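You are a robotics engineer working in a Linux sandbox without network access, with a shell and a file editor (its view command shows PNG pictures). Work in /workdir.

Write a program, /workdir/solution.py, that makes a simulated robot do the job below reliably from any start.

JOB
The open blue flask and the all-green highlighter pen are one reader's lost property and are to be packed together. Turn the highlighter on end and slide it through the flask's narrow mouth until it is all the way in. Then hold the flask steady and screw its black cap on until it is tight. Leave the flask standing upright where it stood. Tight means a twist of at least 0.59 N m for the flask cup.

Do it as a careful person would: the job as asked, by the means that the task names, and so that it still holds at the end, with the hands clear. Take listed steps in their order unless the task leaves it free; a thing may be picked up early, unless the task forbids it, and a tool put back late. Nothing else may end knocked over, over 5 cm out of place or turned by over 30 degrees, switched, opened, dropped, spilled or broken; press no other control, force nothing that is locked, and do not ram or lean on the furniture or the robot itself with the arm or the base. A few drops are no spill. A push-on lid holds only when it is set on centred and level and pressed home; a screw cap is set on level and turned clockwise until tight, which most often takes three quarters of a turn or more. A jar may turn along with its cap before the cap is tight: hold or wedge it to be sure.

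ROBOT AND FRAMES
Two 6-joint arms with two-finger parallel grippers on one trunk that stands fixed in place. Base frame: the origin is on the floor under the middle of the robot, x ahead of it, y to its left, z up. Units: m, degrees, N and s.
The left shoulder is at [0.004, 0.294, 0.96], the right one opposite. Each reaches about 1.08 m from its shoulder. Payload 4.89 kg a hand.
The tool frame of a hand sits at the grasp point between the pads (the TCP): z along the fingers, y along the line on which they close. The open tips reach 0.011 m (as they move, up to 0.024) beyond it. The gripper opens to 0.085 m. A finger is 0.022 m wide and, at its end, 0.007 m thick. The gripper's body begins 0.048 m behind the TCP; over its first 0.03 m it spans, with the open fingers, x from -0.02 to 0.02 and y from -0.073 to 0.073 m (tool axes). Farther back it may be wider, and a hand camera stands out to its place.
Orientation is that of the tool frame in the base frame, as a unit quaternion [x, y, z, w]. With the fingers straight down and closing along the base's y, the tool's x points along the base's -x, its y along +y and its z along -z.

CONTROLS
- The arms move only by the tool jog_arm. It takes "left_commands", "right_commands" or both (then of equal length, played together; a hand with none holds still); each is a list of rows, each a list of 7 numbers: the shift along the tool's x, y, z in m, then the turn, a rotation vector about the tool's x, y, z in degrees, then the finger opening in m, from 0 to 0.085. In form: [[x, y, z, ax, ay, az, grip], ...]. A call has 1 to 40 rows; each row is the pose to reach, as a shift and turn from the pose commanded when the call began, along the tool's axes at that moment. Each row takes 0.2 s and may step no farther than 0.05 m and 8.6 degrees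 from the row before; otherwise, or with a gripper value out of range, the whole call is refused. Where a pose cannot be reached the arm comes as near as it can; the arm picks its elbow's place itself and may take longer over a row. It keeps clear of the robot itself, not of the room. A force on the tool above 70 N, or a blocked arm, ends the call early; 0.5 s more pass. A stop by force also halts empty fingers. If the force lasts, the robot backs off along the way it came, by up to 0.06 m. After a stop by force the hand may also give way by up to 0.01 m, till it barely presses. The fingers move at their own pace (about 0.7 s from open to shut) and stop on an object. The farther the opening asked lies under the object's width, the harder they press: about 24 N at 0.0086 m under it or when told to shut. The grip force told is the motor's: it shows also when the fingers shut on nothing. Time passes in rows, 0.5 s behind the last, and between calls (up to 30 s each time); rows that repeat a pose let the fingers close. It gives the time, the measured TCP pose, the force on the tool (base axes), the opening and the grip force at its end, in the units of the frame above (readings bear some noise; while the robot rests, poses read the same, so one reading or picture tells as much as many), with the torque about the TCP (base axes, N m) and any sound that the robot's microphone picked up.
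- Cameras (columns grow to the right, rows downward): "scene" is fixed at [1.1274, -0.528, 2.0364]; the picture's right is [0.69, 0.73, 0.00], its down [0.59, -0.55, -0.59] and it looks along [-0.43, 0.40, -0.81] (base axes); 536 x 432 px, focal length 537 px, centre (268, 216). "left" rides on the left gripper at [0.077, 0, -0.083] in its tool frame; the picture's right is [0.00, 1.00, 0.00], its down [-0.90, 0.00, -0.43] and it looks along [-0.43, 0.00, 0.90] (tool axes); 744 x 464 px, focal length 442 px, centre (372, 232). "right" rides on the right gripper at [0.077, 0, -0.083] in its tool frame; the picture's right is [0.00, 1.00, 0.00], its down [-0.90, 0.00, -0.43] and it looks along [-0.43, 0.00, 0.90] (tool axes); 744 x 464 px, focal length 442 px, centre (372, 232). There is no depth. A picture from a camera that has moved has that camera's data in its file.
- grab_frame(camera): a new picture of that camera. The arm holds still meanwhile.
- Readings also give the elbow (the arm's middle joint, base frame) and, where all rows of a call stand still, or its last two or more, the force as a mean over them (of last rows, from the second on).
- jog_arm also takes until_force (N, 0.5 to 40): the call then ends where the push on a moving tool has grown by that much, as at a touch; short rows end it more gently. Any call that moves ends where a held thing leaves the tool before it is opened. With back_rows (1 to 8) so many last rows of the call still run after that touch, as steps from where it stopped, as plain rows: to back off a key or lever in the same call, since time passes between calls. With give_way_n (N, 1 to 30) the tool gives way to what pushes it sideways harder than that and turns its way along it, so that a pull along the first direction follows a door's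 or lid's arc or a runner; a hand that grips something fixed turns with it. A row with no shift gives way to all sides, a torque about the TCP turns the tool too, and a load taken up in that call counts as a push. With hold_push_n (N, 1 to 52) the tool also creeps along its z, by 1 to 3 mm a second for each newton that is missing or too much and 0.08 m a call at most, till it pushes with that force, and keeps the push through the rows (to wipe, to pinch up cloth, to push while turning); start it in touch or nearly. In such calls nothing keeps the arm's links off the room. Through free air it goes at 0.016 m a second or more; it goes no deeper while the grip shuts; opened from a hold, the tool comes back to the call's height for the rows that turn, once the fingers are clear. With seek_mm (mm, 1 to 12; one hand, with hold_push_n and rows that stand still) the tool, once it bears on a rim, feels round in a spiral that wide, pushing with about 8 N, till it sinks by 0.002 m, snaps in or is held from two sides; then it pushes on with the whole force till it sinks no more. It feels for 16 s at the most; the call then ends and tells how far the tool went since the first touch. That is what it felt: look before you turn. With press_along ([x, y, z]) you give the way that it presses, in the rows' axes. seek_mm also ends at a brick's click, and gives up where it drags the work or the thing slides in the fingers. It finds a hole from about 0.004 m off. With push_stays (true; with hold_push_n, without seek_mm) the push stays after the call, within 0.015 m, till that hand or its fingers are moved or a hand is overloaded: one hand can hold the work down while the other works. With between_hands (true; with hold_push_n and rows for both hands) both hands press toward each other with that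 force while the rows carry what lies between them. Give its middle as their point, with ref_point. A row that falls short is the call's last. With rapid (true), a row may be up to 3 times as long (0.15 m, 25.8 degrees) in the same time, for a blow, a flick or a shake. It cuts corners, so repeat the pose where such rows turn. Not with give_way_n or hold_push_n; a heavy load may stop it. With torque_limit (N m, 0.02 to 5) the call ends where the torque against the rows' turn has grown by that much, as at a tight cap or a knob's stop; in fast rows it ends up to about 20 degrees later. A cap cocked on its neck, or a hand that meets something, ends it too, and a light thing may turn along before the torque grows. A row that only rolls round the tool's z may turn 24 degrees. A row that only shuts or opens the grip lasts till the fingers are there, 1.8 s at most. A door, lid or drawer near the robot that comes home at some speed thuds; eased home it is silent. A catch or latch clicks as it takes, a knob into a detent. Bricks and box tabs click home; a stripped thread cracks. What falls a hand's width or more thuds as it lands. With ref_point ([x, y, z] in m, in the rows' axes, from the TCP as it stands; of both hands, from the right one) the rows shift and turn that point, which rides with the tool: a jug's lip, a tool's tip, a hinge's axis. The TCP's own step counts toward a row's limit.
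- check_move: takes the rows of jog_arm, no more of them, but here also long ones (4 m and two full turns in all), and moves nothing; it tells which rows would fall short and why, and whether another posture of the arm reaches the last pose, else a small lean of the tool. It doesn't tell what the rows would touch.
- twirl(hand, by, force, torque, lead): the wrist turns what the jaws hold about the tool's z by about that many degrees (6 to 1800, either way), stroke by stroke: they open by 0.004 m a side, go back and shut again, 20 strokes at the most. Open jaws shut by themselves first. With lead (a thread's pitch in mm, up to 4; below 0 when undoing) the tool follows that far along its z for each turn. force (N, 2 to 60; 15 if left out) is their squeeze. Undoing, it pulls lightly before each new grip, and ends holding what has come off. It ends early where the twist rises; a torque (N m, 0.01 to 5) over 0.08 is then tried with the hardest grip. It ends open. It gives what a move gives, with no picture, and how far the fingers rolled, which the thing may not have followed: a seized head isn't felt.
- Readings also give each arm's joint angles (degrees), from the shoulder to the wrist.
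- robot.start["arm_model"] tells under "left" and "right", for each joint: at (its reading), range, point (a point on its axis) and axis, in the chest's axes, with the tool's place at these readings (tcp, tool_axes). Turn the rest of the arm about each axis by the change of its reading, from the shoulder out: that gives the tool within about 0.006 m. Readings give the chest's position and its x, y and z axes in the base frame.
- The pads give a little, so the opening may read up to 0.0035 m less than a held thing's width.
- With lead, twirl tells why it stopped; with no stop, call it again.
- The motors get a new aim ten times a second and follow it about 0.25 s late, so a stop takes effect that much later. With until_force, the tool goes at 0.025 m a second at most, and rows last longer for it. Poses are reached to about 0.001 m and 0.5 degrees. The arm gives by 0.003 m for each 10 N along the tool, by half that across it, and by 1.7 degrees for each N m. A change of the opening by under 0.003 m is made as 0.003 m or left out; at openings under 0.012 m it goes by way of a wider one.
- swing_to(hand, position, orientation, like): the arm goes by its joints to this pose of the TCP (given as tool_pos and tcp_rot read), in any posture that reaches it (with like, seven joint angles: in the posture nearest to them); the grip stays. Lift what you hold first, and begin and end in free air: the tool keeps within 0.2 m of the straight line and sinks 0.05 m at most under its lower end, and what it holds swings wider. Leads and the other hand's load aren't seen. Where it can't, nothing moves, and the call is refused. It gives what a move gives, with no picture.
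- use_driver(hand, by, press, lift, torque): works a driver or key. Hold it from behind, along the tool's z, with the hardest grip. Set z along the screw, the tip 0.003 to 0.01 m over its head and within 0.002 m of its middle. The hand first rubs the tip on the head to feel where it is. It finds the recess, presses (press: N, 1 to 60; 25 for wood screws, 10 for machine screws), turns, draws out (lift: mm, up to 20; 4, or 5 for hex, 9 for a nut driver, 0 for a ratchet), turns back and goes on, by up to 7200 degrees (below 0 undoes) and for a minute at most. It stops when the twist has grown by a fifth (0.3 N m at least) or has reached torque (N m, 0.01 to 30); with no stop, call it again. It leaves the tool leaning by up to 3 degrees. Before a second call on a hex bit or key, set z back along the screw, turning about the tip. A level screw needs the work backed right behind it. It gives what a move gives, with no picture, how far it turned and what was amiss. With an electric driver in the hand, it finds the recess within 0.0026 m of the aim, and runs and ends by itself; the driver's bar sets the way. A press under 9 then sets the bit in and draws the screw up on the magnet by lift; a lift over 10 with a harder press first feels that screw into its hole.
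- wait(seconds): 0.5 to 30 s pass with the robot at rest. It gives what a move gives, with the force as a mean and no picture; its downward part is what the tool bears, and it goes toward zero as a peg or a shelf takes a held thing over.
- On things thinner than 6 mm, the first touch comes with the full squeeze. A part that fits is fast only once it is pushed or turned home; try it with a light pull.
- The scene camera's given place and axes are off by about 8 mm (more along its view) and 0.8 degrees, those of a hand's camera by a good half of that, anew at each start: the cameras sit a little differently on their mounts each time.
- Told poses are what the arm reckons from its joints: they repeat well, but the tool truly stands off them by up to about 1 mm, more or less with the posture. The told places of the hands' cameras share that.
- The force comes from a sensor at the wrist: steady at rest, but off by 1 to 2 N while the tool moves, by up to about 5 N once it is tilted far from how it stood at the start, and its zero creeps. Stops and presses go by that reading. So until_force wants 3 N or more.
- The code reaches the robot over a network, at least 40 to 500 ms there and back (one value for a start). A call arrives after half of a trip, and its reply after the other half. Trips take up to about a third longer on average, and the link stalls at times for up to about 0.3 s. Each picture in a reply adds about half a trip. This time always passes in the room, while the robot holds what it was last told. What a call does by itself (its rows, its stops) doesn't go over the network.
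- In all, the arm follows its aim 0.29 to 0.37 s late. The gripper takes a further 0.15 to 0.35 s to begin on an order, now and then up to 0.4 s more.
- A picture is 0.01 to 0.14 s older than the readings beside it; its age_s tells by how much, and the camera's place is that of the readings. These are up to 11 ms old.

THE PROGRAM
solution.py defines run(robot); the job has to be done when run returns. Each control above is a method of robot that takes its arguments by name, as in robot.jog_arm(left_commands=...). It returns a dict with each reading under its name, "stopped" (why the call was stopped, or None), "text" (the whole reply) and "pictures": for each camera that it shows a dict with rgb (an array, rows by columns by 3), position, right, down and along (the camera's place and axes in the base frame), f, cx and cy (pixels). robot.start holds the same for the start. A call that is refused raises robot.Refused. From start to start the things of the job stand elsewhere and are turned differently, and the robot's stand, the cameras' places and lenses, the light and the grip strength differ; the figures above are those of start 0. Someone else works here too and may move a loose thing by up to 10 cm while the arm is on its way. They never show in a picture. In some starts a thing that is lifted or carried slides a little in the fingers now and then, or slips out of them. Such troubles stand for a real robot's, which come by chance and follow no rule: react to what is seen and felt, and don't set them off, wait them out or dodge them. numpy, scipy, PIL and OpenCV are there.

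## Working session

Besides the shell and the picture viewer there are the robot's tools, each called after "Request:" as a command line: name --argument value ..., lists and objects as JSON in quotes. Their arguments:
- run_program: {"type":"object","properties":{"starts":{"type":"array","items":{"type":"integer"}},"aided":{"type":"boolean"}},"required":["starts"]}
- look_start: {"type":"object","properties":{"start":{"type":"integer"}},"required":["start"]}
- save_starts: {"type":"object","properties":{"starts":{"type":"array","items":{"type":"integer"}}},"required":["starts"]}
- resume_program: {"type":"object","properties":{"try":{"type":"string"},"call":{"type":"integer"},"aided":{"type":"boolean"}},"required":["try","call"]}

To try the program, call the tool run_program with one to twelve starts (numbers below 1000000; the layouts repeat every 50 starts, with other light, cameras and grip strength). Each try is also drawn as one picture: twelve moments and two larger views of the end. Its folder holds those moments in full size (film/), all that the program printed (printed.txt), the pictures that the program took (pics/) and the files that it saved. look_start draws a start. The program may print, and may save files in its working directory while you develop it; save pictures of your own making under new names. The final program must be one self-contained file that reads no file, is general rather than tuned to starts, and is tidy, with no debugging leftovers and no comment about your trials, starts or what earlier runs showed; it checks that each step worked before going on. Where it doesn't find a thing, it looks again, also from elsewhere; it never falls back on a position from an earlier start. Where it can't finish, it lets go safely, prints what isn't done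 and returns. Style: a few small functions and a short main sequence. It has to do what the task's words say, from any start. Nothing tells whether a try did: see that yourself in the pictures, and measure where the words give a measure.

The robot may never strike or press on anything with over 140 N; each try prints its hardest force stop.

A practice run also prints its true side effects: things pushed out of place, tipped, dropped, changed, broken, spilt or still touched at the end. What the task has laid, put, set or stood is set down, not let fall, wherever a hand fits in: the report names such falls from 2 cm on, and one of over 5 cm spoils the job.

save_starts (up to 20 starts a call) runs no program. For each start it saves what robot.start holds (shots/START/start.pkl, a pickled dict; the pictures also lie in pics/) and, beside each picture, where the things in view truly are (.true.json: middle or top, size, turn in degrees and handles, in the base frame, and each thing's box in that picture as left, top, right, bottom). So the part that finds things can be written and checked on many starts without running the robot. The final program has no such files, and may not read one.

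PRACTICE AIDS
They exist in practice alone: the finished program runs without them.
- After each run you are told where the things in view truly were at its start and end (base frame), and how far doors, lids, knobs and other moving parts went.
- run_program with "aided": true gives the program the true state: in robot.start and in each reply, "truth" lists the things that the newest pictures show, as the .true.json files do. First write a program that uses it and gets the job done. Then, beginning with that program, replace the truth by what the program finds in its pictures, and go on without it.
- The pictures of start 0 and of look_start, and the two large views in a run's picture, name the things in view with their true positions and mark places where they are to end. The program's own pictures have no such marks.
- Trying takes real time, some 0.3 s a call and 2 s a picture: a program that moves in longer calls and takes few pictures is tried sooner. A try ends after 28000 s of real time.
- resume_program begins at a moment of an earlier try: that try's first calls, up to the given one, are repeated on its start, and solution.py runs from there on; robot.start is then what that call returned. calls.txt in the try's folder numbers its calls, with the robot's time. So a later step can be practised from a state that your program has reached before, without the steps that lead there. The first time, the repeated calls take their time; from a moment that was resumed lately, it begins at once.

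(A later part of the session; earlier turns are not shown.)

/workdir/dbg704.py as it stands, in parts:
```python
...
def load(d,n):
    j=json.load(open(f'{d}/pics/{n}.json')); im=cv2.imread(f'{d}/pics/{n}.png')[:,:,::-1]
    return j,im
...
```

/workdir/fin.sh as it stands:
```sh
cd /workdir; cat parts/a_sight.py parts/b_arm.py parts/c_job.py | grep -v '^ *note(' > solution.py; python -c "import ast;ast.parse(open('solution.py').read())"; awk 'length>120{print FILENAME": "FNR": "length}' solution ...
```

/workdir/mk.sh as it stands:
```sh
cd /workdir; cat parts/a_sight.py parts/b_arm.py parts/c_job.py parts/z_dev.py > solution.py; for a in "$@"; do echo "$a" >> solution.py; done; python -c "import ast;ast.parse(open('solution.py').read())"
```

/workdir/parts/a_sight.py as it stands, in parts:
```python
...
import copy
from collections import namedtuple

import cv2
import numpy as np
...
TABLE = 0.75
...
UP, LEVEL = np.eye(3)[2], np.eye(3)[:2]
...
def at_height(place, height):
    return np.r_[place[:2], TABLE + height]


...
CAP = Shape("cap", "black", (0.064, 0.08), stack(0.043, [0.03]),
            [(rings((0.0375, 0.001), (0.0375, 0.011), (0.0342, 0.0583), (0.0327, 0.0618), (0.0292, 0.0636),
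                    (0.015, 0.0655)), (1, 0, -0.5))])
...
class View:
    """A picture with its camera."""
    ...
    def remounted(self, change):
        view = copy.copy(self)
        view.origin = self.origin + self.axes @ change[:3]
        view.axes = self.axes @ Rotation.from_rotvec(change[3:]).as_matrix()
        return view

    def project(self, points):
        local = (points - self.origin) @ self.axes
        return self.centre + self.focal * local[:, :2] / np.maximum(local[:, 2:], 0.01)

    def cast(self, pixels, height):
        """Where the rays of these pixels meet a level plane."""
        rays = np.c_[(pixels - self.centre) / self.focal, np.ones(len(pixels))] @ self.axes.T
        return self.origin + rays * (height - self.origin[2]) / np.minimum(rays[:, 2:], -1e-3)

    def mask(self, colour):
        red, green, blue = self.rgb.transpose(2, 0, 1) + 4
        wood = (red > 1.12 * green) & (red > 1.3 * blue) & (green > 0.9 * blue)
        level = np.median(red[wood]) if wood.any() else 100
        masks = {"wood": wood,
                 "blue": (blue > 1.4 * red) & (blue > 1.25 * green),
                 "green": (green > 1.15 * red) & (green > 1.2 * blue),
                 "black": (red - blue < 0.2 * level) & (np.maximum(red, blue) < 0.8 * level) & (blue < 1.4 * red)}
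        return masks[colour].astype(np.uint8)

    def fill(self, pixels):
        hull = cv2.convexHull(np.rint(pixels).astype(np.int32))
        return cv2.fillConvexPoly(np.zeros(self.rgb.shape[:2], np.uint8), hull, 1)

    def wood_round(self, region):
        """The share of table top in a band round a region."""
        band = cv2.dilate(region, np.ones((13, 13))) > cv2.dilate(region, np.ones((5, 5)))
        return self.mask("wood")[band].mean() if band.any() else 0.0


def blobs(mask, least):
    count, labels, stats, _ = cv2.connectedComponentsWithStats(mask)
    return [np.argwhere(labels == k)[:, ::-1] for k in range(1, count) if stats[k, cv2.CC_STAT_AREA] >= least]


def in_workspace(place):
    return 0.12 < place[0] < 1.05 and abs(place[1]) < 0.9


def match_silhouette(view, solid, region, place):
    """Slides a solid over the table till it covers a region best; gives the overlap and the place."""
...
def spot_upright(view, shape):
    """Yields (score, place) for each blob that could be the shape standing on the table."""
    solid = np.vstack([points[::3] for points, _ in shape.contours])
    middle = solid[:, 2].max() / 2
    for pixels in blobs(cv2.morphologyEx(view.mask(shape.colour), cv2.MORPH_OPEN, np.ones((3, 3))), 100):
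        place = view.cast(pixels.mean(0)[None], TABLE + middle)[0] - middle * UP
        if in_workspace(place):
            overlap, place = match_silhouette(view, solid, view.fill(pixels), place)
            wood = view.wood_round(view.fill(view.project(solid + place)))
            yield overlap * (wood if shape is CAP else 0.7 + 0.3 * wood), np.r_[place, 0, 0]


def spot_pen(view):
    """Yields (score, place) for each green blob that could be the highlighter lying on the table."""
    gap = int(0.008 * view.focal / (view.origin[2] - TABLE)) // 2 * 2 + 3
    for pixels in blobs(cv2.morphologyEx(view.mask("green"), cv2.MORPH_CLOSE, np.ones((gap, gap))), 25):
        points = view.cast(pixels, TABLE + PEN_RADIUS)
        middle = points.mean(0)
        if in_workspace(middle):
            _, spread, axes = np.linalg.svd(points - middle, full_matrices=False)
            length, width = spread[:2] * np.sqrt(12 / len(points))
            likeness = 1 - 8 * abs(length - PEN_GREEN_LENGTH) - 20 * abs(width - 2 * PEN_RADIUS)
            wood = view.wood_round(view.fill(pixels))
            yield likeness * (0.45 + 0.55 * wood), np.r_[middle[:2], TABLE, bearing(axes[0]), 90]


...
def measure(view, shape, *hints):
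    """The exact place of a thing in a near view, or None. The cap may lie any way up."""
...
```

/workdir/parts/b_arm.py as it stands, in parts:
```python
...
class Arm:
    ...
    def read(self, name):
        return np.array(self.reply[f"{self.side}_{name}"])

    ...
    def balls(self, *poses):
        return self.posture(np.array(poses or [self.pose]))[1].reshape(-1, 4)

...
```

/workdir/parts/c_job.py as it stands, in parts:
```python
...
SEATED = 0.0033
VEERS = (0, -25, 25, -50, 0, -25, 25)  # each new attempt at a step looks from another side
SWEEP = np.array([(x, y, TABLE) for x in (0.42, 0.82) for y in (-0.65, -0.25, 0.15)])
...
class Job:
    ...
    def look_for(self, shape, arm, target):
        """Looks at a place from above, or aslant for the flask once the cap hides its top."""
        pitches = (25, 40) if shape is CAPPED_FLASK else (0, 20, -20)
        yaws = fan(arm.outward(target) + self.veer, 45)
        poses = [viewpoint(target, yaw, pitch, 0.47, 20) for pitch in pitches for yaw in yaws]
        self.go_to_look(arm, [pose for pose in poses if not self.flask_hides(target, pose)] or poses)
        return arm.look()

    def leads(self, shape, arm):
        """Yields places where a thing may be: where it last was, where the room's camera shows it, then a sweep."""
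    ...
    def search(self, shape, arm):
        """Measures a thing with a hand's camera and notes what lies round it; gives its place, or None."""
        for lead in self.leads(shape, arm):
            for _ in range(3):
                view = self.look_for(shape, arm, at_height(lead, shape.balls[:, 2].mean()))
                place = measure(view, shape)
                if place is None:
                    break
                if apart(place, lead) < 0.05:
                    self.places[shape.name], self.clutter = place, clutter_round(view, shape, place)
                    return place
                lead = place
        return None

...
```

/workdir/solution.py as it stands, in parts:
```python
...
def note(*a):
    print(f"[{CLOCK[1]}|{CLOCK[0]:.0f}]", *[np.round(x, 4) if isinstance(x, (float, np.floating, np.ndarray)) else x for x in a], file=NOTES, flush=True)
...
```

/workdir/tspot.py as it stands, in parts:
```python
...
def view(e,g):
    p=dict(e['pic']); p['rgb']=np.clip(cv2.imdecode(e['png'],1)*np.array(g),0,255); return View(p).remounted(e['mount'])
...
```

```bash
cd /workdir && mkdir -p var && cat > mkvar.py <<'E'
import sys
base=open('parts/a_sight.py').read()
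T='''
def _mask(self, colour):
    red, green, blue = self.rgb.transpose(2, 0, 1) + 4
    wood = (red > 1.12 * green) & (red > 1.3 * blue) & (green > 0.9 * blue)
    level, warmth = (np.median(red[wood]), np.median((red / blue)[wood])) if wood.any() else (100, 1.7)
    masks = {"wood": wood,
             "blue": (blue > 1.4 * red) & (blue > 1.25 * green),
             "green": (green > 1.15 * red) & (green > 1.2 * blue),
             "black": (red - blue < 0.2 * level) & (np.maximum(red, blue) < 0.8 * level) & (blue < 1.4 * red)}
    masks["grey"] = (red < warmth ** POW * blue) & (np.maximum(red, blue) < LUM * level) & ~masks["blue"]
    masks["dark"] = (red < DARK * level) & ~masks["blue"]
    masks["both"] = masks["grey"] | masks["dark"]
    masks["rel"] = (red - blue < REL * level * (1 - 1 / warmth)) & (np.maximum(red, blue) < 0.8 * level) & ~masks["blue"]
    return masks[colour].astype(np.uint8)
def _cached(self, colour):
    c=self.__dict__.setdefault('_c',{})
    if colour not in c: c[colour]=_mask(self,colour)
    return c[colour]
View.mask=_cached
def _round(self, region):
    band = cv2.dilate(region, np.ones((13, 13))) > cv2.dilate(region, np.ones((5, 5)))
    return (self.mask("wood") | self.mask("blue"))[band].mean() if band.any() else 0.0
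View.wood_round=_round
def spot_upright(view, shape):
    solid = np.vstack([points[::3] for points, _ in shape.contours])
    middle = solid[:, 2].max() / 2
    for colour, size in USE:
      for pixels in blobs(cv2.morphologyEx(view.mask(colour), cv2.MORPH_OPEN, np.ones((size, size))), 100):
        place = view.cast(pixels.mean(0)[None], TABLE + middle)[0] - middle * UP
        if in_workspace(place):
            overlap, place = match_silhouette(view, solid, view.fill(pixels), place)
            wood = view.wood_round(view.fill(view.project(solid + place)))
            yield overlap * (wood if shape is CAP else 0.7 + 0.3 * wood), np.r_[place, 0, 0]
'''
open(f'var/{sys.argv[1]}.py','w').write(base+'\nPOW,LUM,DARK,REL=0.6,0.8,0.35,0.35\n'+sys.argv[2]+'\n'+T)
E
run(){ python mkvar.py "$1" "$2"; echo "== $2"; python tspot.py var/$1.py plain cold warm | grep -v '^  '; }
run a 'USE=[("grey",3)]'; run b 'USE=[("both",3)]'; run c 'USE=[("both",7)]'; run d 'USE=[("rel",3)]'; run e 'USE=[("grey",5)];LUM=1.2'; run f 'USE=[("black",3),("grey",3)]'
```

```text
== USE=[("grey",3)]
plain n 268 missed 22 outranked 4 false>0.45 109 p5 0.01 p10 0.60 med 0.79 t 0.06 max 0.13
cold n 268 missed 72 outranked 8 false>0.45 105 p5 0.01 p10 0.04 med 0.71 t 0.06 max 0.15
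warm n 268 missed 25 outranked 6 false>0.45 130 p5 0.00 p10 0.51 med 0.77 t 0.06 max 0.10
== USE=[("both",3)]
plain n 268 missed 5 outranked 0 false>0.45 112 p5 0.70 p10 0.78 med 0.95 t 0.05 max 0.10
cold n 268 missed 57 outranked 7 false>0.45 108 p5 0.04 p10 0.12 med 0.89 t 0.05 max 0.13
warm n 268 missed 7 outranked 0 false>0.45 135 p5 0.61 p10 0.77 med 0.95 t 0.05 max 0.10
== USE=[("both",7)]
plain n 268 missed 5 outranked 1 false>0.45 112 p5 0.66 p10 0.77 med 0.95 t 0.05 max 0.13
cold n 268 missed 59 outranked 9 false>0.45 107 p5 0.03 p10 0.12 med 0.88 t 0.06 max 0.19
warm n 268 missed 5 outranked 1 false>0.45 123 p5 0.73 p10 0.81 med 0.95 t 0.06 max 0.17
== USE=[("rel",3)]
plain n 268 missed 5 outranked 0 false>0.45 112 p5 0.69 p10 0.79 med 0.95 t 0.06 max 0.11
cold n 268 missed 58 outranked 5 false>0.45 108 p5 0.05 p10 0.12 med 0.90 t 0.05 max 0.13
warm n 268 missed 7 outranked 0 false>0.45 134 p5 0.64 p10 0.78 med 0.95 t 0.05 max 0.10
== USE=[("grey",5)];LUM=1.2
plain n 268 missed 25 outranked 3 false>0.45 112 p5 0.01 p10 0.60 med 0.78 t 0.05 max 0.13
cold n 268 missed 73 outranked 10 false>0.45 101 p5 0.02 p10 0.09 med 0.71 t 0.07 max 0.24
warm n 268 missed 25 outranked 4 false>0.45 139 p5 0.00 p10 0.56 med 0.78 t 0.05 max 0.11
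== USE=[("black",3),("grey",3)]
plain n 268 missed 3 outranked 5 false>0.45 138 p5 0.71 p10 0.78 med 0.94 t 0.10 max 0.18
cold n 268 missed 58 outranked 13 false>0.45 150 p5 0.09 p10 0.14 med 0.77 t 0.10 max 0.28
warm n 268 missed 4 outranked 3 false>0.45 144 p5 0.72 p10 0.83 med 0.96 t 0.10 max 0.22
```

```bash
cd /workdir && cp -r parts old/parts_v6b && python - <<'E'
s=open('mkvar.py').read()
s=s.replace('''    wood = (red > 1.12 * green) & (red > 1.3 * blue) & (green > 0.9 * blue)
    level, warmth = (np.median(red[wood]), np.median((red / blue)[wood])) if wood.any() else (100, 1.7)
''','''    brown = (red > B1 * green) & (red > B2 * blue) & (green > 0.9 * blue)
    level, wg, wb = (np.median(c[brown]) for c in (red, green, blue)) if brown.any() else (130, 100, 77)
    warmth = level / wb
    wood = (red > (level / wg) ** P1 * green) & (red > warmth ** P2 * blue) & (green > 0.9 * blue)
''').replace("POW,LUM,DARK,REL=0.6,0.8,0.35,0.35","POW,LUM,DARK,REL,B1,B2,P1,P2=0.6,0.8,0.35,0.35,1.1,1.15,0.45,0.5")
open('mkvar.py','w').write(s)
E
run(){ python mkvar.py "$1" "$2"; echo "== $2"; python tspot.py var/$1.py plain cold warm | grep -v '^  '; }
run a 'USE=[("rel",3)]'; run b 'USE=[("both",3)]'; run c 'USE=[("rel",5)];REL=0.3'; run d 'USE=[("rel",5)];REL=0.25'; run e 'USE=[("both",5)];POW=0.5'; run f 'USE=[("rel",3),("grey",7)];POW=0.5'; python tspot.py var/a.py plain | grep '^  '; python tspot.py var/a.py cold | grep '^  '
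```

```text
== USE=[("rel",3)]
plain n 268 missed 5 outranked 0 false>0.45 110 p5 0.68 p10 0.80 med 0.96 t 0.06 max 0.11
cold n 268 missed 4 outranked 0 false>0.45 112 p5 0.68 p10 0.76 med 0.95 t 0.06 max 0.14
warm n 268 missed 7 outranked 0 false>0.45 122 p5 0.63 p10 0.77 med 0.95 t 0.06 max 0.11
== USE=[("both",3)]
plain n 268 missed 6 outranked 0 false>0.45 112 p5 0.72 p10 0.78 med 0.95 t 0.06 max 0.10
cold n 268 missed 3 outranked 2 false>0.45 112 p5 0.68 p10 0.75 med 0.95 t 0.06 max 0.13
warm n 268 missed 7 outranked 0 false>0.45 123 p5 0.57 p10 0.76 med 0.95 t 0.06 max 0.10
== USE=[("rel",5)];REL=0.3
plain n 268 missed 5 outranked 0 false>0.45 111 p5 0.73 p10 0.79 med 0.94 t 0.06 max 0.14
cold n 268 missed 9 outranked 0 false>0.45 110 p5 0.54 p10 0.74 med 0.93 t 0.06 max 0.20
warm n 268 missed 5 outranked 0 false>0.45 117 p5 0.76 p10 0.81 med 0.94 t 0.06 max 0.15
== USE=[("rel",5)];REL=0.25
plain n 268 missed 5 outranked 0 false>0.45 112 p5 0.73 p10 0.78 med 0.92 t 0.06 max 0.13
cold n 268 missed 9 outranked 0 false>0.45 109 p5 0.56 p10 0.74 med 0.91 t 0.06 max 0.19
warm n 268 missed 5 outranked 0 false>0.45 115 p5 0.75 p10 0.80 med 0.92 t 0.06 max 0.15
== USE=[("both",5)];POW=0.5
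plain n 268 missed 4 outranked 0 false>0.45 113 p5 0.72 p10 0.78 med 0.95 t 0.06 max 0.11
cold n 268 missed 9 outranked 0 false>0.45 110 p5 0.52 p10 0.70 med 0.95 t 0.06 max 0.18
warm n 268 missed 5 outranked 0 false>0.45 119 p5 0.74 p10 0.80 med 0.94 t 0.06 max 0.14
== USE=[("rel",3),("grey",7)];POW=0.5
plain n 268 missed 4 outranked 0 false>0.45 114 p5 0.76 p10 0.82 med 0.96 t 0.10 max 0.19
cold n 268 missed 4 outranked 0 false>0.45 116 p5 0.69 p10 0.77 med 0.95 t 0.11 max 0.28
warm n 268 missed 5 outranked 1 false>0.45 124 p5 0.75 p10 0.81 med 0.95 t 0.11 max 0.23
   13 016_start5 56 right tilt 0 good 0.50 bad 0.42 gap 0.103
   44 027_start7 64 left tilt 0 good 0.00 bad 0.39 gap 0.161
   97 035_start311 48 left tilt 0 good 0.00 bad 0.17 gap 0.275
   125 040_start405 54 right tilt 0 good 0.18 bad 0.16 gap 0.103
   197 045_start524 81 right tilt 0 good 0.33 bad 0.09 gap 0.112
   243 046_704 018 right tilt 0 good 0.00 bad 0.39 gap 0.103
   44 027_start7 64 left tilt 0 good 0.00 bad 0.38 gap 0.161
   91 035_start305 54 right tilt 0 good 0.51 bad 0.40 gap 0.103
   97 035_start311 48 left tilt 0 good 0.00 bad 0.13 gap 0.275
   125 040_start405 54 right tilt 0 good 0.49 bad 0.37 gap 0.103
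   216 045_start567 102 left tilt 0 good 0.51 bad 0.15 gap 0.279
   240 046_704 000 right tilt 0 good 0.00 bad 0.26 gap 0.103
   243 046_704 018 right tilt 0 good 0.00 bad 0.36 gap 0.103
```

```bash
cd /workdir && python - <<'E'
def sub(f,a,b,n=1):
    s=open(f).read(); assert s.count(a)==n,(a,s.count(a)); open(f,'w').write(s.replace(a,b))
f='parts/a_sight.py'
sub(f,'''from collections import namedtuple
''','''from collections import namedtuple
from functools import cached_property
''')
s=open(f).read()
a=s.index('    def mask(self, colour):'); b=s.index('    def fill(self, pixels):')
s=s[:a]+'''    @cached_property
    def masks(self):
        """Where each colour shows. Wood and black are judged against the table's tint in this very picture."""
        channels = red, green, blue = self.rgb.transpose(2, 0, 1) + 4
        brown = (red > 1.1 * green) & (red > 1.15 * blue) & (green > 0.9 * blue)
        wood = np.median(channels[:, brown], 1) if brown.any() else (130, 100, 77)
        warm = (red / green > (wood[0] / wood[1]) ** 0.45) & (red / blue > (wood[0] / wood[2]) ** 0.5)
        bluish = (blue > 1.4 * red) & (blue > 1.25 * green)
        dull = (red - blue < 0.35 * (wood[0] - wood[2])) & (np.maximum(red, blue) < 0.8 * wood[0])
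        masks = {"wood": warm & (green > 0.9 * blue), "blue": bluish, "black": dull & ~bluish,
                 "green": (green > 1.15 * red) & (green > 1.2 * blue)}
        return {colour: mask.astype(np.uint8) for colour, mask in masks.items()}

'''+s[b:]
open(f,'w').write(s)
sub(f,'''    def wood_round(self, region):
        """The share of table top in a band round a region."""
        band = cv2.dilate(region, np.ones((13, 13))) > cv2.dilate(region, np.ones((5, 5)))
        return self.mask("wood")[band].mean() if band.any() else 0.0
''','''    def share_round(self, region, colour):
        """The share of a colour in a band round a region."""
        band = cv2.dilate(region, np.ones((13, 13))) > cv2.dilate(region, np.ones((5, 5)))
        return self.masks[colour][band].mean() if band.any() else 0.0
''')
sub(f,'''            wood = view.wood_round(view.fill(view.project(solid + place)))
            yield overlap * (wood if shape is CAP else 0.7 + 0.3 * wood), np.r_[place, 0, 0]
''','''            wood, blue = (view.share_round(view.fill(view.project(solid + place)), kind) for kind in ("wood", "blue"))
            yield overlap * (wood + blue if shape is CAP else 0.7 + 0.3 * wood), np.r_[place, 0, 0]
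''')
sub(f,'wood = view.wood_round(view.fill(pixels))','wood = view.share_round(view.fill(pixels), "wood")')
sub(f,'view.mask(shape.colour)','view.masks[shape.colour]')
s=open(f).read()
import re
s=re.sub(r'view\.mask\("(\w+)"\)',r'view.masks["\1"]',s); open(f,'w').write(s)
f='parts/c_job.py'
sub(f,'''        for lead in self.leads(shape, arm):
            for _ in range(3):
                view = self.look_for(shape, arm, at_height(lead, shape.balls[:, 2].mean()))
                place = measure(view, shape)
''','''        for lead in self.leads(shape, arm):
            hints = []
            for _ in range(3):
                view = self.look_for(shape, arm, at_height(lead, shape.balls[:, 2].mean()))
                place = measure(view, shape, *hints)
''')
sub(f,'''                lead = place
''','''                lead, hints = place, [place]
''')
E
grep -n "mask" parts/*.py | cut -c1-170
cat > tcmp.py <<'E'
import pickle,glob,sys,json,cv2,numpy as np
from multiprocessing import Pool
cv2.setNumThreads(1)
def mod(f):
    g={'note':lambda *a:None}; exec(open(f).read(),g); return g
M=[mod('old/parts_v6b/a_sight.py'),mod('parts/a_sight.py')]
NAMES={'FLASK':'vacuum flask','CAP':'flask cup','PEN':'highlighter'}
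def entries(f):
    if f.startswith('shots'):
        S=pickle.load(open(f+'/start.pkl','rb'))
        for cam,pic in S['pictures'].items():
            tj=json.load(open(f'{f}/pics/000_{cam}.true.json')); tj=tj if isinstance(tj,list) else tj.get('things',tj)
            yield dict(tag='0 start',cam=cam,pic=pic,truth=tj,mount=None)
    else: yield from pickle.load(open(f,'rb'))
def one(f):
    out=[]
    for l in entries(f):
        if not l.get('truth') or not any(k in l['tag'] for k in ('start','look_for','leads','see_again','slide_pen_in')): continue
        T={t['name']:t for t in l['truth']}
        m=l.get('mount'); m=m if (m is not None and l['cam']=='right') else np.zeros(6)
        V=[g['View'](l['pic']).remounted(m) for g in M]
        for k,n in NAMES.items():
            c=np.array(T[n]['centre']) if n in T else None
            vis=False
            if c is not None and (k=='FLASK' or 0.75<c[2]<0.795):
                px=V[0].project(c[None])[0]; vis=(np.abs(px-V[0].centre)<V[0].centre-40).all()
            r=[]
            for g,v in zip(M,V):
                found=g['spot']([v],g[k]); tol=0.06 if l['cam']=='scene' else 0.03
                rank=next((i for i,p in enumerate(found) if c is not None and g['apart'](p,c)<tol),-1)
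                nb=-1
                if rank>=0 and k!='FLASK' and 'look_for' in l['tag']: nb=len(g['clutter_round'](v,g[k],found[rank]))
                r.append((rank,len(found)-(rank>=0),nb))
            out.append((f,l['tag'],l['cam'],k,vis,r))
    return out
if __name__=='__main__':
    with Pool(2) as p: R=sum(p.map(one,sorted(glob.glob('shots/*')+glob.glob('runs/04*/log.pkl')+glob.glob('runs/03[5-9]*/log.pkl')),1),[])
    for k in NAMES:
        r=[x for x in R if x[3]==k]; v=[x for x in r if x[4]]
        for i in (0,1):
            print(k,'old new'.split()[i],'visible',len(v),'first',sum(x[5][i][0]==0 for x in v),'later',sum(x[5][i][0]>0 for x in v),'missed',sum(x[5][i][0]<0 for x in v),'| pics with false',sum(x[5][i][1]>0 for x in r),'of',len(r))
        for x in v:
            o,n=x[5]
            if (o[0]==0 and n[0]!=0) or (o[0]>0 and n[0]<0): print('   worse',x[:3],x[5])
            if min(o[2],n[2])>=0 and abs(o[2]-n[2])>20+0.2*o[2]: print('   clutter',x[:3],x[5])
E
time python tcmp.py
```

```text
parts/a_sight.py:123:    def masks(self):
parts/a_sight.py:131:        masks = {"wood": warm & (green > 0.9 * blue), "blue": bluish, "black": dull & ~bluish,
parts/a_sight.py:133:        return {colour: mask.astype(np.uint8) for colour, mask in masks.items()}
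parts/a_sight.py:142:        return self.masks[colour][band].mean() if band.any() else 0.0
parts/a_sight.py:145:def blobs(mask, least):
parts/a_sight.py:146:    count, labels, stats, _ = cv2.connectedComponentsWithStats(mask)
parts/a_sight.py:171:    for pixels in blobs(cv2.morphologyEx(view.masks[shape.colour], cv2.MORPH_OPEN, np.ones((3, 3))), 100):
parts/a_sight.py:182:    for pixels in blobs(cv2.morphologyEx(view.masks["green"], cv2.MORPH_CLOSE, np.ones((gap, gap))), 25):
parts/a_sight.py:287:    hidden = ((view.masks["wood"] | view.masks["blue"] | cv2.dilate(thing, np.ones((15, 15)))) == 0).astype(np.uint8)
parts/a_sight.py:299:    bare = view.masks["wood"] | view.fill(view.project(rings((0.052, 0), (0.052, 0.075)) + cap[:3]))
FLASK old visible 784 first 770 later 0 missed 14 | pics with false 9 of 1157
FLASK new visible 784 first 770 later 0 missed 14 | pics with false 9 of 1157
CAP old visible 170 first 147 later 2 missed 21 | pics with false 418 of 1157
CAP new visible 170 first 166 later 0 missed 4 | pics with false 424 of 1157
PEN old visible 396 first 388 later 0 missed 8 | pics with false 71 of 1157
PEN new visible 396 first 388 later 0 missed 8 | pics with false 62 of 1157
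   clutter ('runs/038_start400/log.pkl', '38 find/search/look_for', 'right') [(0, 0, 0), (0, 0, 75)]
   clutter ('runs/044_start532/log.pkl', '46 pack_pen/search/look_for', 'left') [(0, 0, 35), (0, 0, 76)]
   clutter ('runs/044_start532/log.pkl', '49 pack_pen/search/look_for', 'left') [(0, 0, 33), (0, 0, 69)]
   clutter ('runs/045_start524/log.pkl', '19 pack_pen/search/look_for', 'left') [(0, 0, 30), (0, 0, 80)]
   clutter ('runs/045_start543/log.pkl', '42 find/search/look_for', 'right') [(0, 1, 0), (0, 0, 30)]
real	1m39.996s
user	3m14.868s
sys	0m2.933s
```

View /workdir/s708b.png

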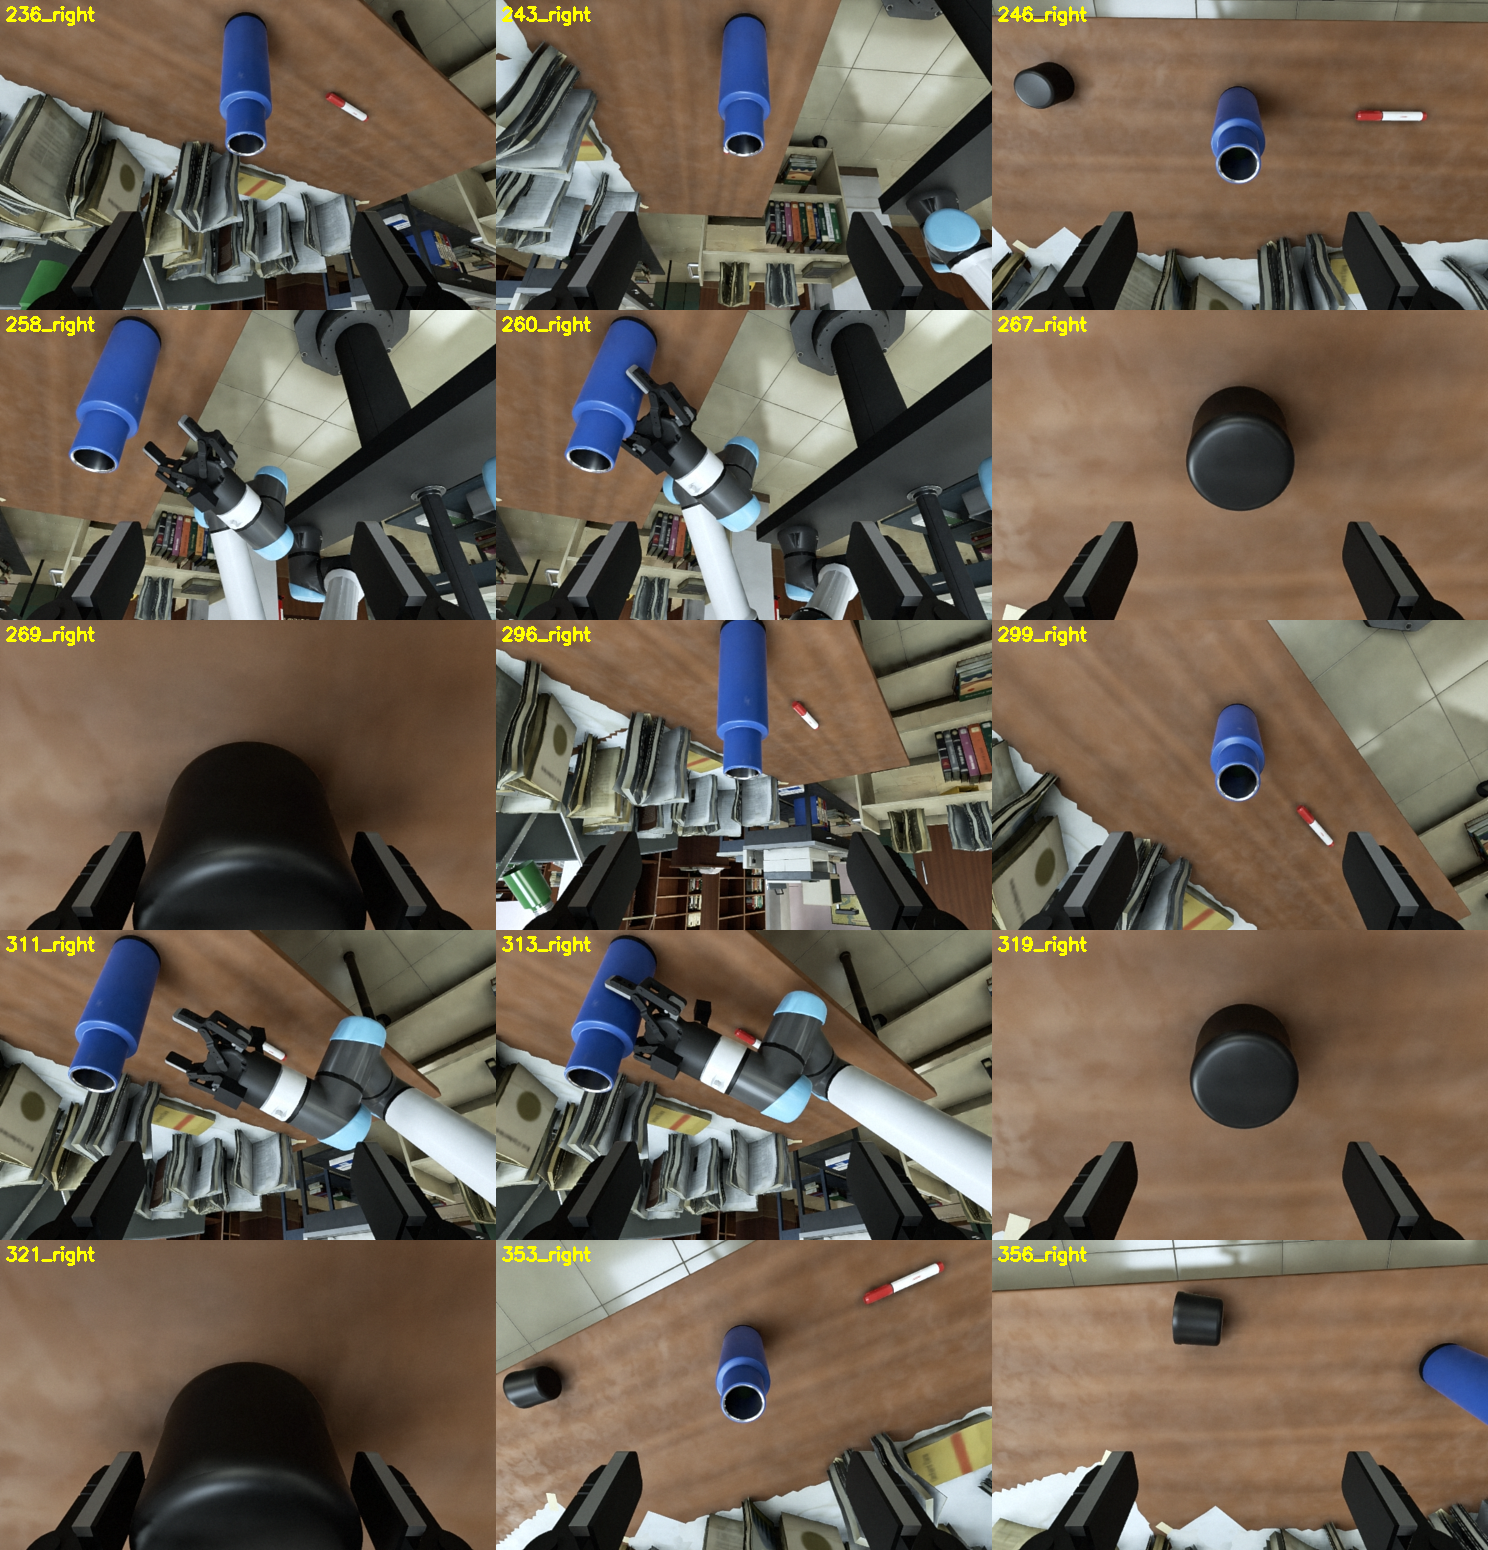

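```bash
cd /workdir && cat > tcmp2.py <<'E'
from tcmp import *
tiles=[]
for f,tag in [('038_start400','38 '),('044_start532','46 '),('045_start524','19 '),('045_start543','42 ')]:
    l=[l for l in pickle.load(open(f'runs/{f}/log.pkl','rb')) if l['tag'].startswith(tag)][0]
    im=np.asarray(l['pic']['rgb'])[:,:,::-1]; a=M[0]['View'](l['pic']).mask('wood'); b=M[1]['View'](l['pic']).masks['wood']
    o=im.copy(); o[(a>0)&(b==0)]=(0,0,255); o[(a==0)&(b>0)]=(0,255,0)
    tiles.append(np.hstack([cv2.resize(x,(600,374)) for x in (im,o)]))
cv2.imwrite('dbg.png',np.vstack(tiles))
E
python tcmp2.py
```

```text
(no output)
```

View /workdir/dbg.png

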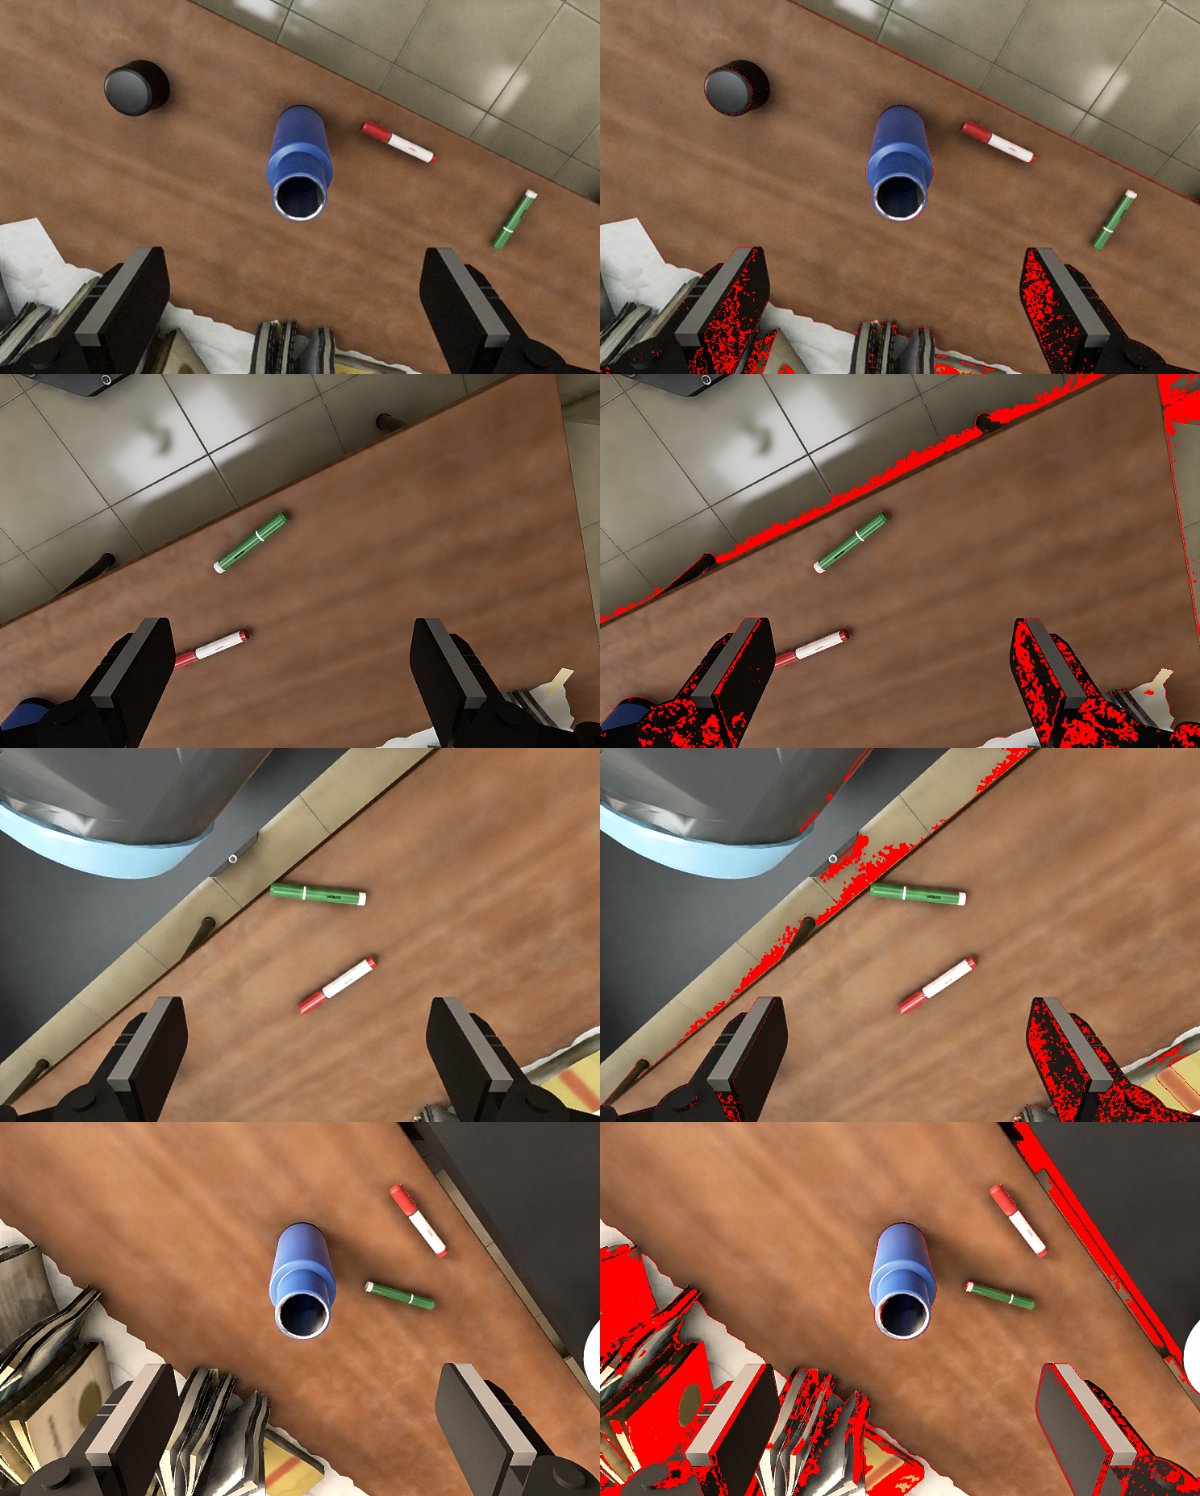

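```bash
cd /workdir && python - <<'E'
f='parts/c_job.py'; s=open(f).read()
a='VEERS = (0, -25, 25, -50, 0, -25, 25)  #'; assert a in s
open(f,'w').write(s.replace(a,'VEERS = (0, -25, 25, -50) * 3  #'))
E
sh mk.sh "Job.pack_pen = lambda s: None"; sed -n 128,136p runs/047_start708/calls.txt
```

```text
128 291.1 s jog_arm
129 293.4 s jog_arm
130 293.7 s check_move
131 298.3 s jog_arm
132 302.6 s jog_arm
133 304.8 s jog_arm
134 305.2 s check_move
135 309.5 s jog_arm
136 309.8 s grab_frame
```

Request:
resume_program --try "047_start708" --call 132 --aided true

```text
start 708: the program ran to its end; ended at 656 s after 166 calls; force stops 0; side effects: none; picture: runs/048_start708/film.png
truly, at the start (base frame, m): highlighter middle [0.683, 0.377, 0.758], turned -106.0 degrees; vacuum flask middle [0.734, -0.106, 0.876], turned 135.0 degrees
truly, at the end (base frame, m): highlighter middle [0.748, -0.116, 0.819], turned 168.0 degrees; vacuum flask middle [0.735, -0.109, 0.876], turned 132.0 degrees
Done: the highlighter is in the flask and the cap is tight at 0.66 N m.
```

```bash
cd /workdir && grep -v " turn " runs/048_start708/notes.txt | cut -c1-200 | sed -n 1,90p; sh fin.sh
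```

```text
[0|303]   T at highlighter [ 0.747 -0.113  0.819] yaw 169.0 tilt 83
[0|303]   T at vacuum flask [ 0.734 -0.107  0.876] yaw 134.0 tilt 0
[2|305] go left park [0.42 0.5  1.18 0.   0.  ]
[4|308] go right park [ 0.42 -0.5   1.18  0.    0.  ]
[7|314] go right go_to_look [ 0.669 -0.128  1.232 25.634  0.   ]
[8|314] measure flask [ 0.7358 -0.1095  0.75    0.      0.    ] 0.7104
[10|321]   T at flask cup [ 0.673 -0.157  0.783] yaw -159.0 tilt 180
[10|321]   T at marker pen [0.75  0.197 0.759] yaw -90.0 tilt 0
[10|321] go right go_to_look [  0.762  -0.019   1.105 144.673   0.   ]
[13|328] go right go_to_look [ 0.783 -0.088  1.128 24.673  0.   ]
[16|334] go right go_to_look [  0.821  -0.149   1.105 -95.327   0.   ]
[17|334] calibrate [ 0.7344 -0.1076  0.75  ] [-0.0012 -0.0012 -0.0032 -0.0054  0.008  -0.0027] 0.7562
[19|341] go right park [ 0.42 -0.5   1.18  0.    0.  ]
[22|346] go right go_to_look [ 0.607 -0.161  1.139 25.32   0.   ]
[23|346] measure cap [  0.6735  -0.1586   0.75     0.     180.    ] 0.6375
[25|350] go right go_to_look [ 0.596 -0.191  1.109 23.079  0.   ]
[29|358] go right approach [ 0.627 -0.185  0.897 30.    40.   ]
[30|358] measure cap [  0.6721  -0.1582   0.75     0.     180.    ] 0.7125
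[32|365] unmoved cap 0.1208 [0.0009 0.0007 0.     0.     0.    ]
[33|368]   T held flask cup [-2.0453  0.0893  1.053 ] tilt 180 pitch 39.8 z 0.783
[33|368] grasp cap 0.0731
[37|380] go right turn_cap [  0.715  -0.395   0.85  -89.951   0.   ]
[39|386] STOP stopped in row 2 (right hand): the force on the tool changed by as much as 
[40|389]   T MOVED flask cup [ 0.718 -0.395  0.787] yaw 1.0 tilt 90 from [ 0.716 -0.395  0.786] L [0.4198, 0.4999, 1.1793] R [0.7148, -0.3947, 0.7873]
[44|399] go right park [ 0.42 -0.5   1.18  0.    0.  ]
[47|405] go right go_to_look [ 0.631 -0.398  1.139  2.19   0.   ]
[48|405] measure cap [ 0.7135 -0.3964  0.75   90.7511 90.    ] 0.75
[50|410] go right go_to_look [ 0.596 -0.191  1.109 23.079  0.   ]
[55|420] go right approach [  0.713  -0.375   0.907 -89.249  25.   ]
[56|420] measure cap [ 0.7163 -0.3949  0.75   90.5797 90.    ] 0.5917
[58|428] unmoved cap 0.4083 [0.0023 0.0006 0.     0.8982 0.    ]
[59|431]   T held flask cup [-1.5796  0.9135 -3.3422] tilt 90 pitch 25.2 z 0.786
[59|431] grasp cap 0.0734
[62|436] go right turn_cap [  0.717  -0.395   0.842 -89.404  25.478]
[63|441]   T held flask cup [-1.4574  0.896   0.9017] tilt 5 pitch -64.5 z 0.808
[64|443] STOP stopped in row 2 (right hand): the force on the tool changed by as much as 
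[65|445]   T MOVED flask cup [ 0.646 -0.32   0.783] yaw -77.0 tilt 0 from [ 0.647 -0.315  0.786] L [0.4198, 0.4999, 1.1793] R [0.6461, -0.316, 0.7876]
[69|456] go right park [ 0.42 -0.5   1.18  0.    0.  ]
[72|462] go right go_to_look [ 0.563 -0.331  1.139 10.054  0.   ]
[73|462] measure cap [ 0.6453 -0.3213  0.75    0.      0.    ] 0.9417
[75|468] go right go_to_look [ 0.551 -0.285  1.172 90.    30.   ]
[76|468] measure flask [ 0.7343 -0.1085  0.75    0.      0.    ] 0.6625
[80|479] go left approach [  0.652  -0.073   0.911 -23.09   70.   ]
[81|479] measure flask [ 0.7343 -0.1085  0.75    0.      0.    ] 0.6667
[83|485] unmoved flask 0.6375 [-0. -0.  0.  0.  0.]
[84|488] grasp flask 0.0724
[88|498] go right approach [ 0.644 -0.322  0.892  9.575  0.   ]
[89|498] measure cap [ 0.6453 -0.32    0.75    0.      0.    ] 0.875
[90|504]   T MOVED highlighter [ 0.747 -0.115  0.819] yaw 166.0 tilt 83 from [ 0.747 -0.113  0.819] L [0.7292, -0.1067, 0.8801] R [0.6451, -0.3196, 0.7839]
[91|504] unmoved cap 0.2833 [-0.0004  0.0002  0.      0.      0.    ]
[92|507]   T held flask cup [-0.8189 -0.5455  1.2008] tilt 0 pitch 0.1 z 0.783
[92|507] grasp cap 0.0734
[95|516] go right over_flask [ 0.789 -0.104  1.099  4.797  0.124]
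[96|516] stage [ 0.7339 -0.1091  0.75  ] 0.7208
[99|524] STOP stopped in row 4 (right hand): the force on the tool changed by as much as 
[99|524] down [0.     0.0003 0.007 ]
[106|540]   T MOVED vacuum flask [ 0.734 -0.109  0.877] yaw 133.0 tilt 0 from [ 0.734 -0.107  0.876] L [0.7288, -0.1067, 0.8803] R [0.7338, -0.1091, 0.9863]
[106|540]   T held flask cup [ 0.1901 -0.1187  0.2996] tilt 0 pitch 0.1 z 0.986
[136|595]   T held flask cup [0.0192 0.1918 3.6004] tilt 0 pitch -0.0 z 0.983
[154|628] go right park [ 0.42 -0.5   1.18  0.    0.  ]
[160|644] go left park [0.42 0.5  1.18 0.   0.  ]
[163|650] go right go_to_look [ 0.632 -0.286  1.2   60.    30.   ]
[164|650] cap_is_on 0.6917 [ 0.7341 -0.1105  0.75    0.      0.    ] 0.1988 [-0.0821 -0.0852  0.    ] 0.625
[166|656] go right park [ 0.42 -0.5   1.18  0.    0.  ]
 1019  6020 51586 solution.py
```

View /workdir/runs/048_start708/film.png

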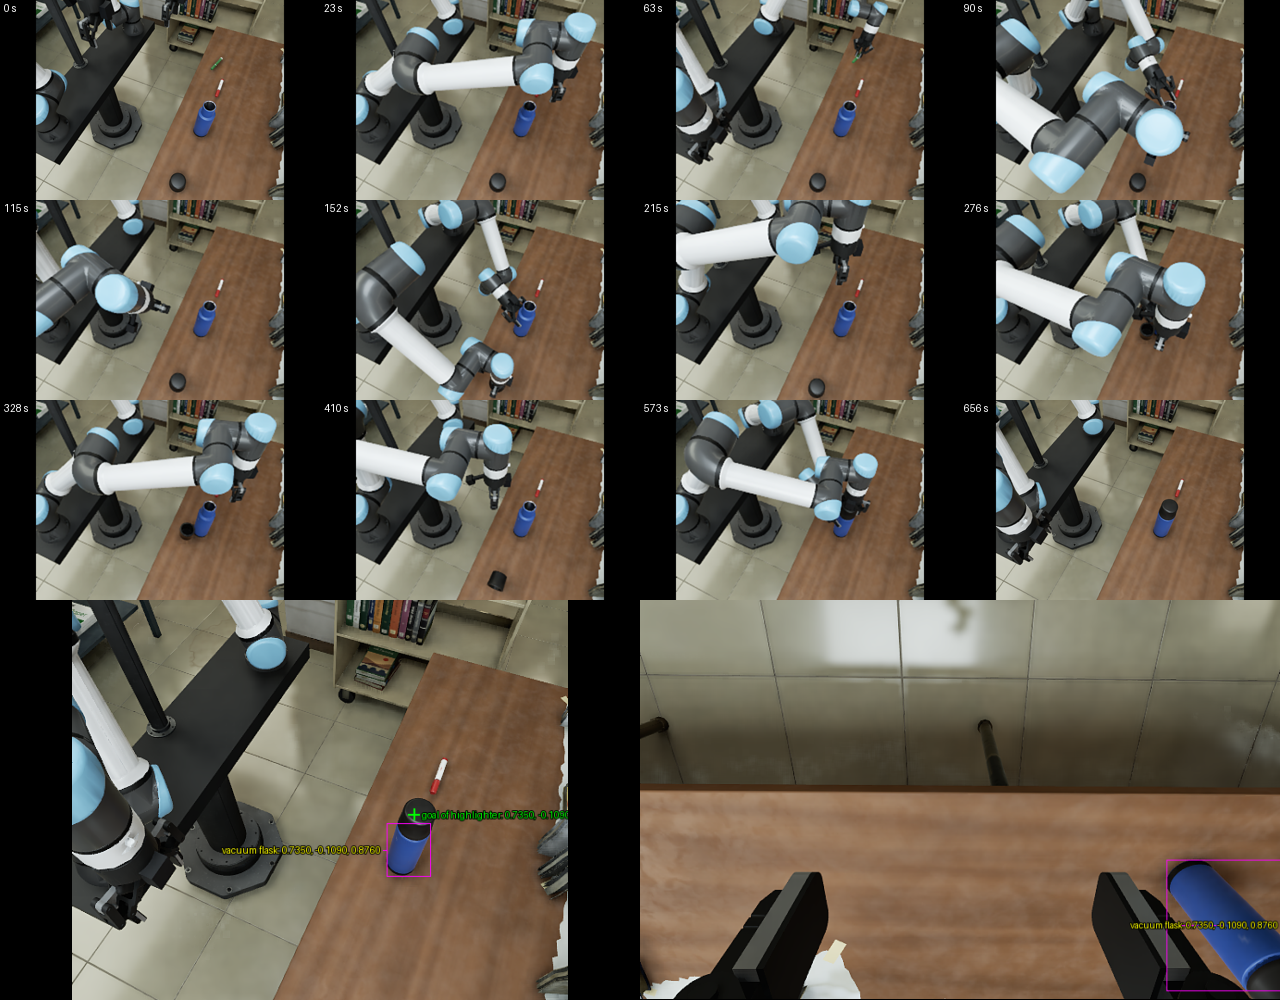

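```bash
cd /workdir && cp solution.py old/final_f.py && cp -r parts old/parts_v7 && grep -c "note(" solution.py; python -m pyflakes solution.py 2>&1 | head -3
```

```text
0
python3.13: No module named pyflakes
```

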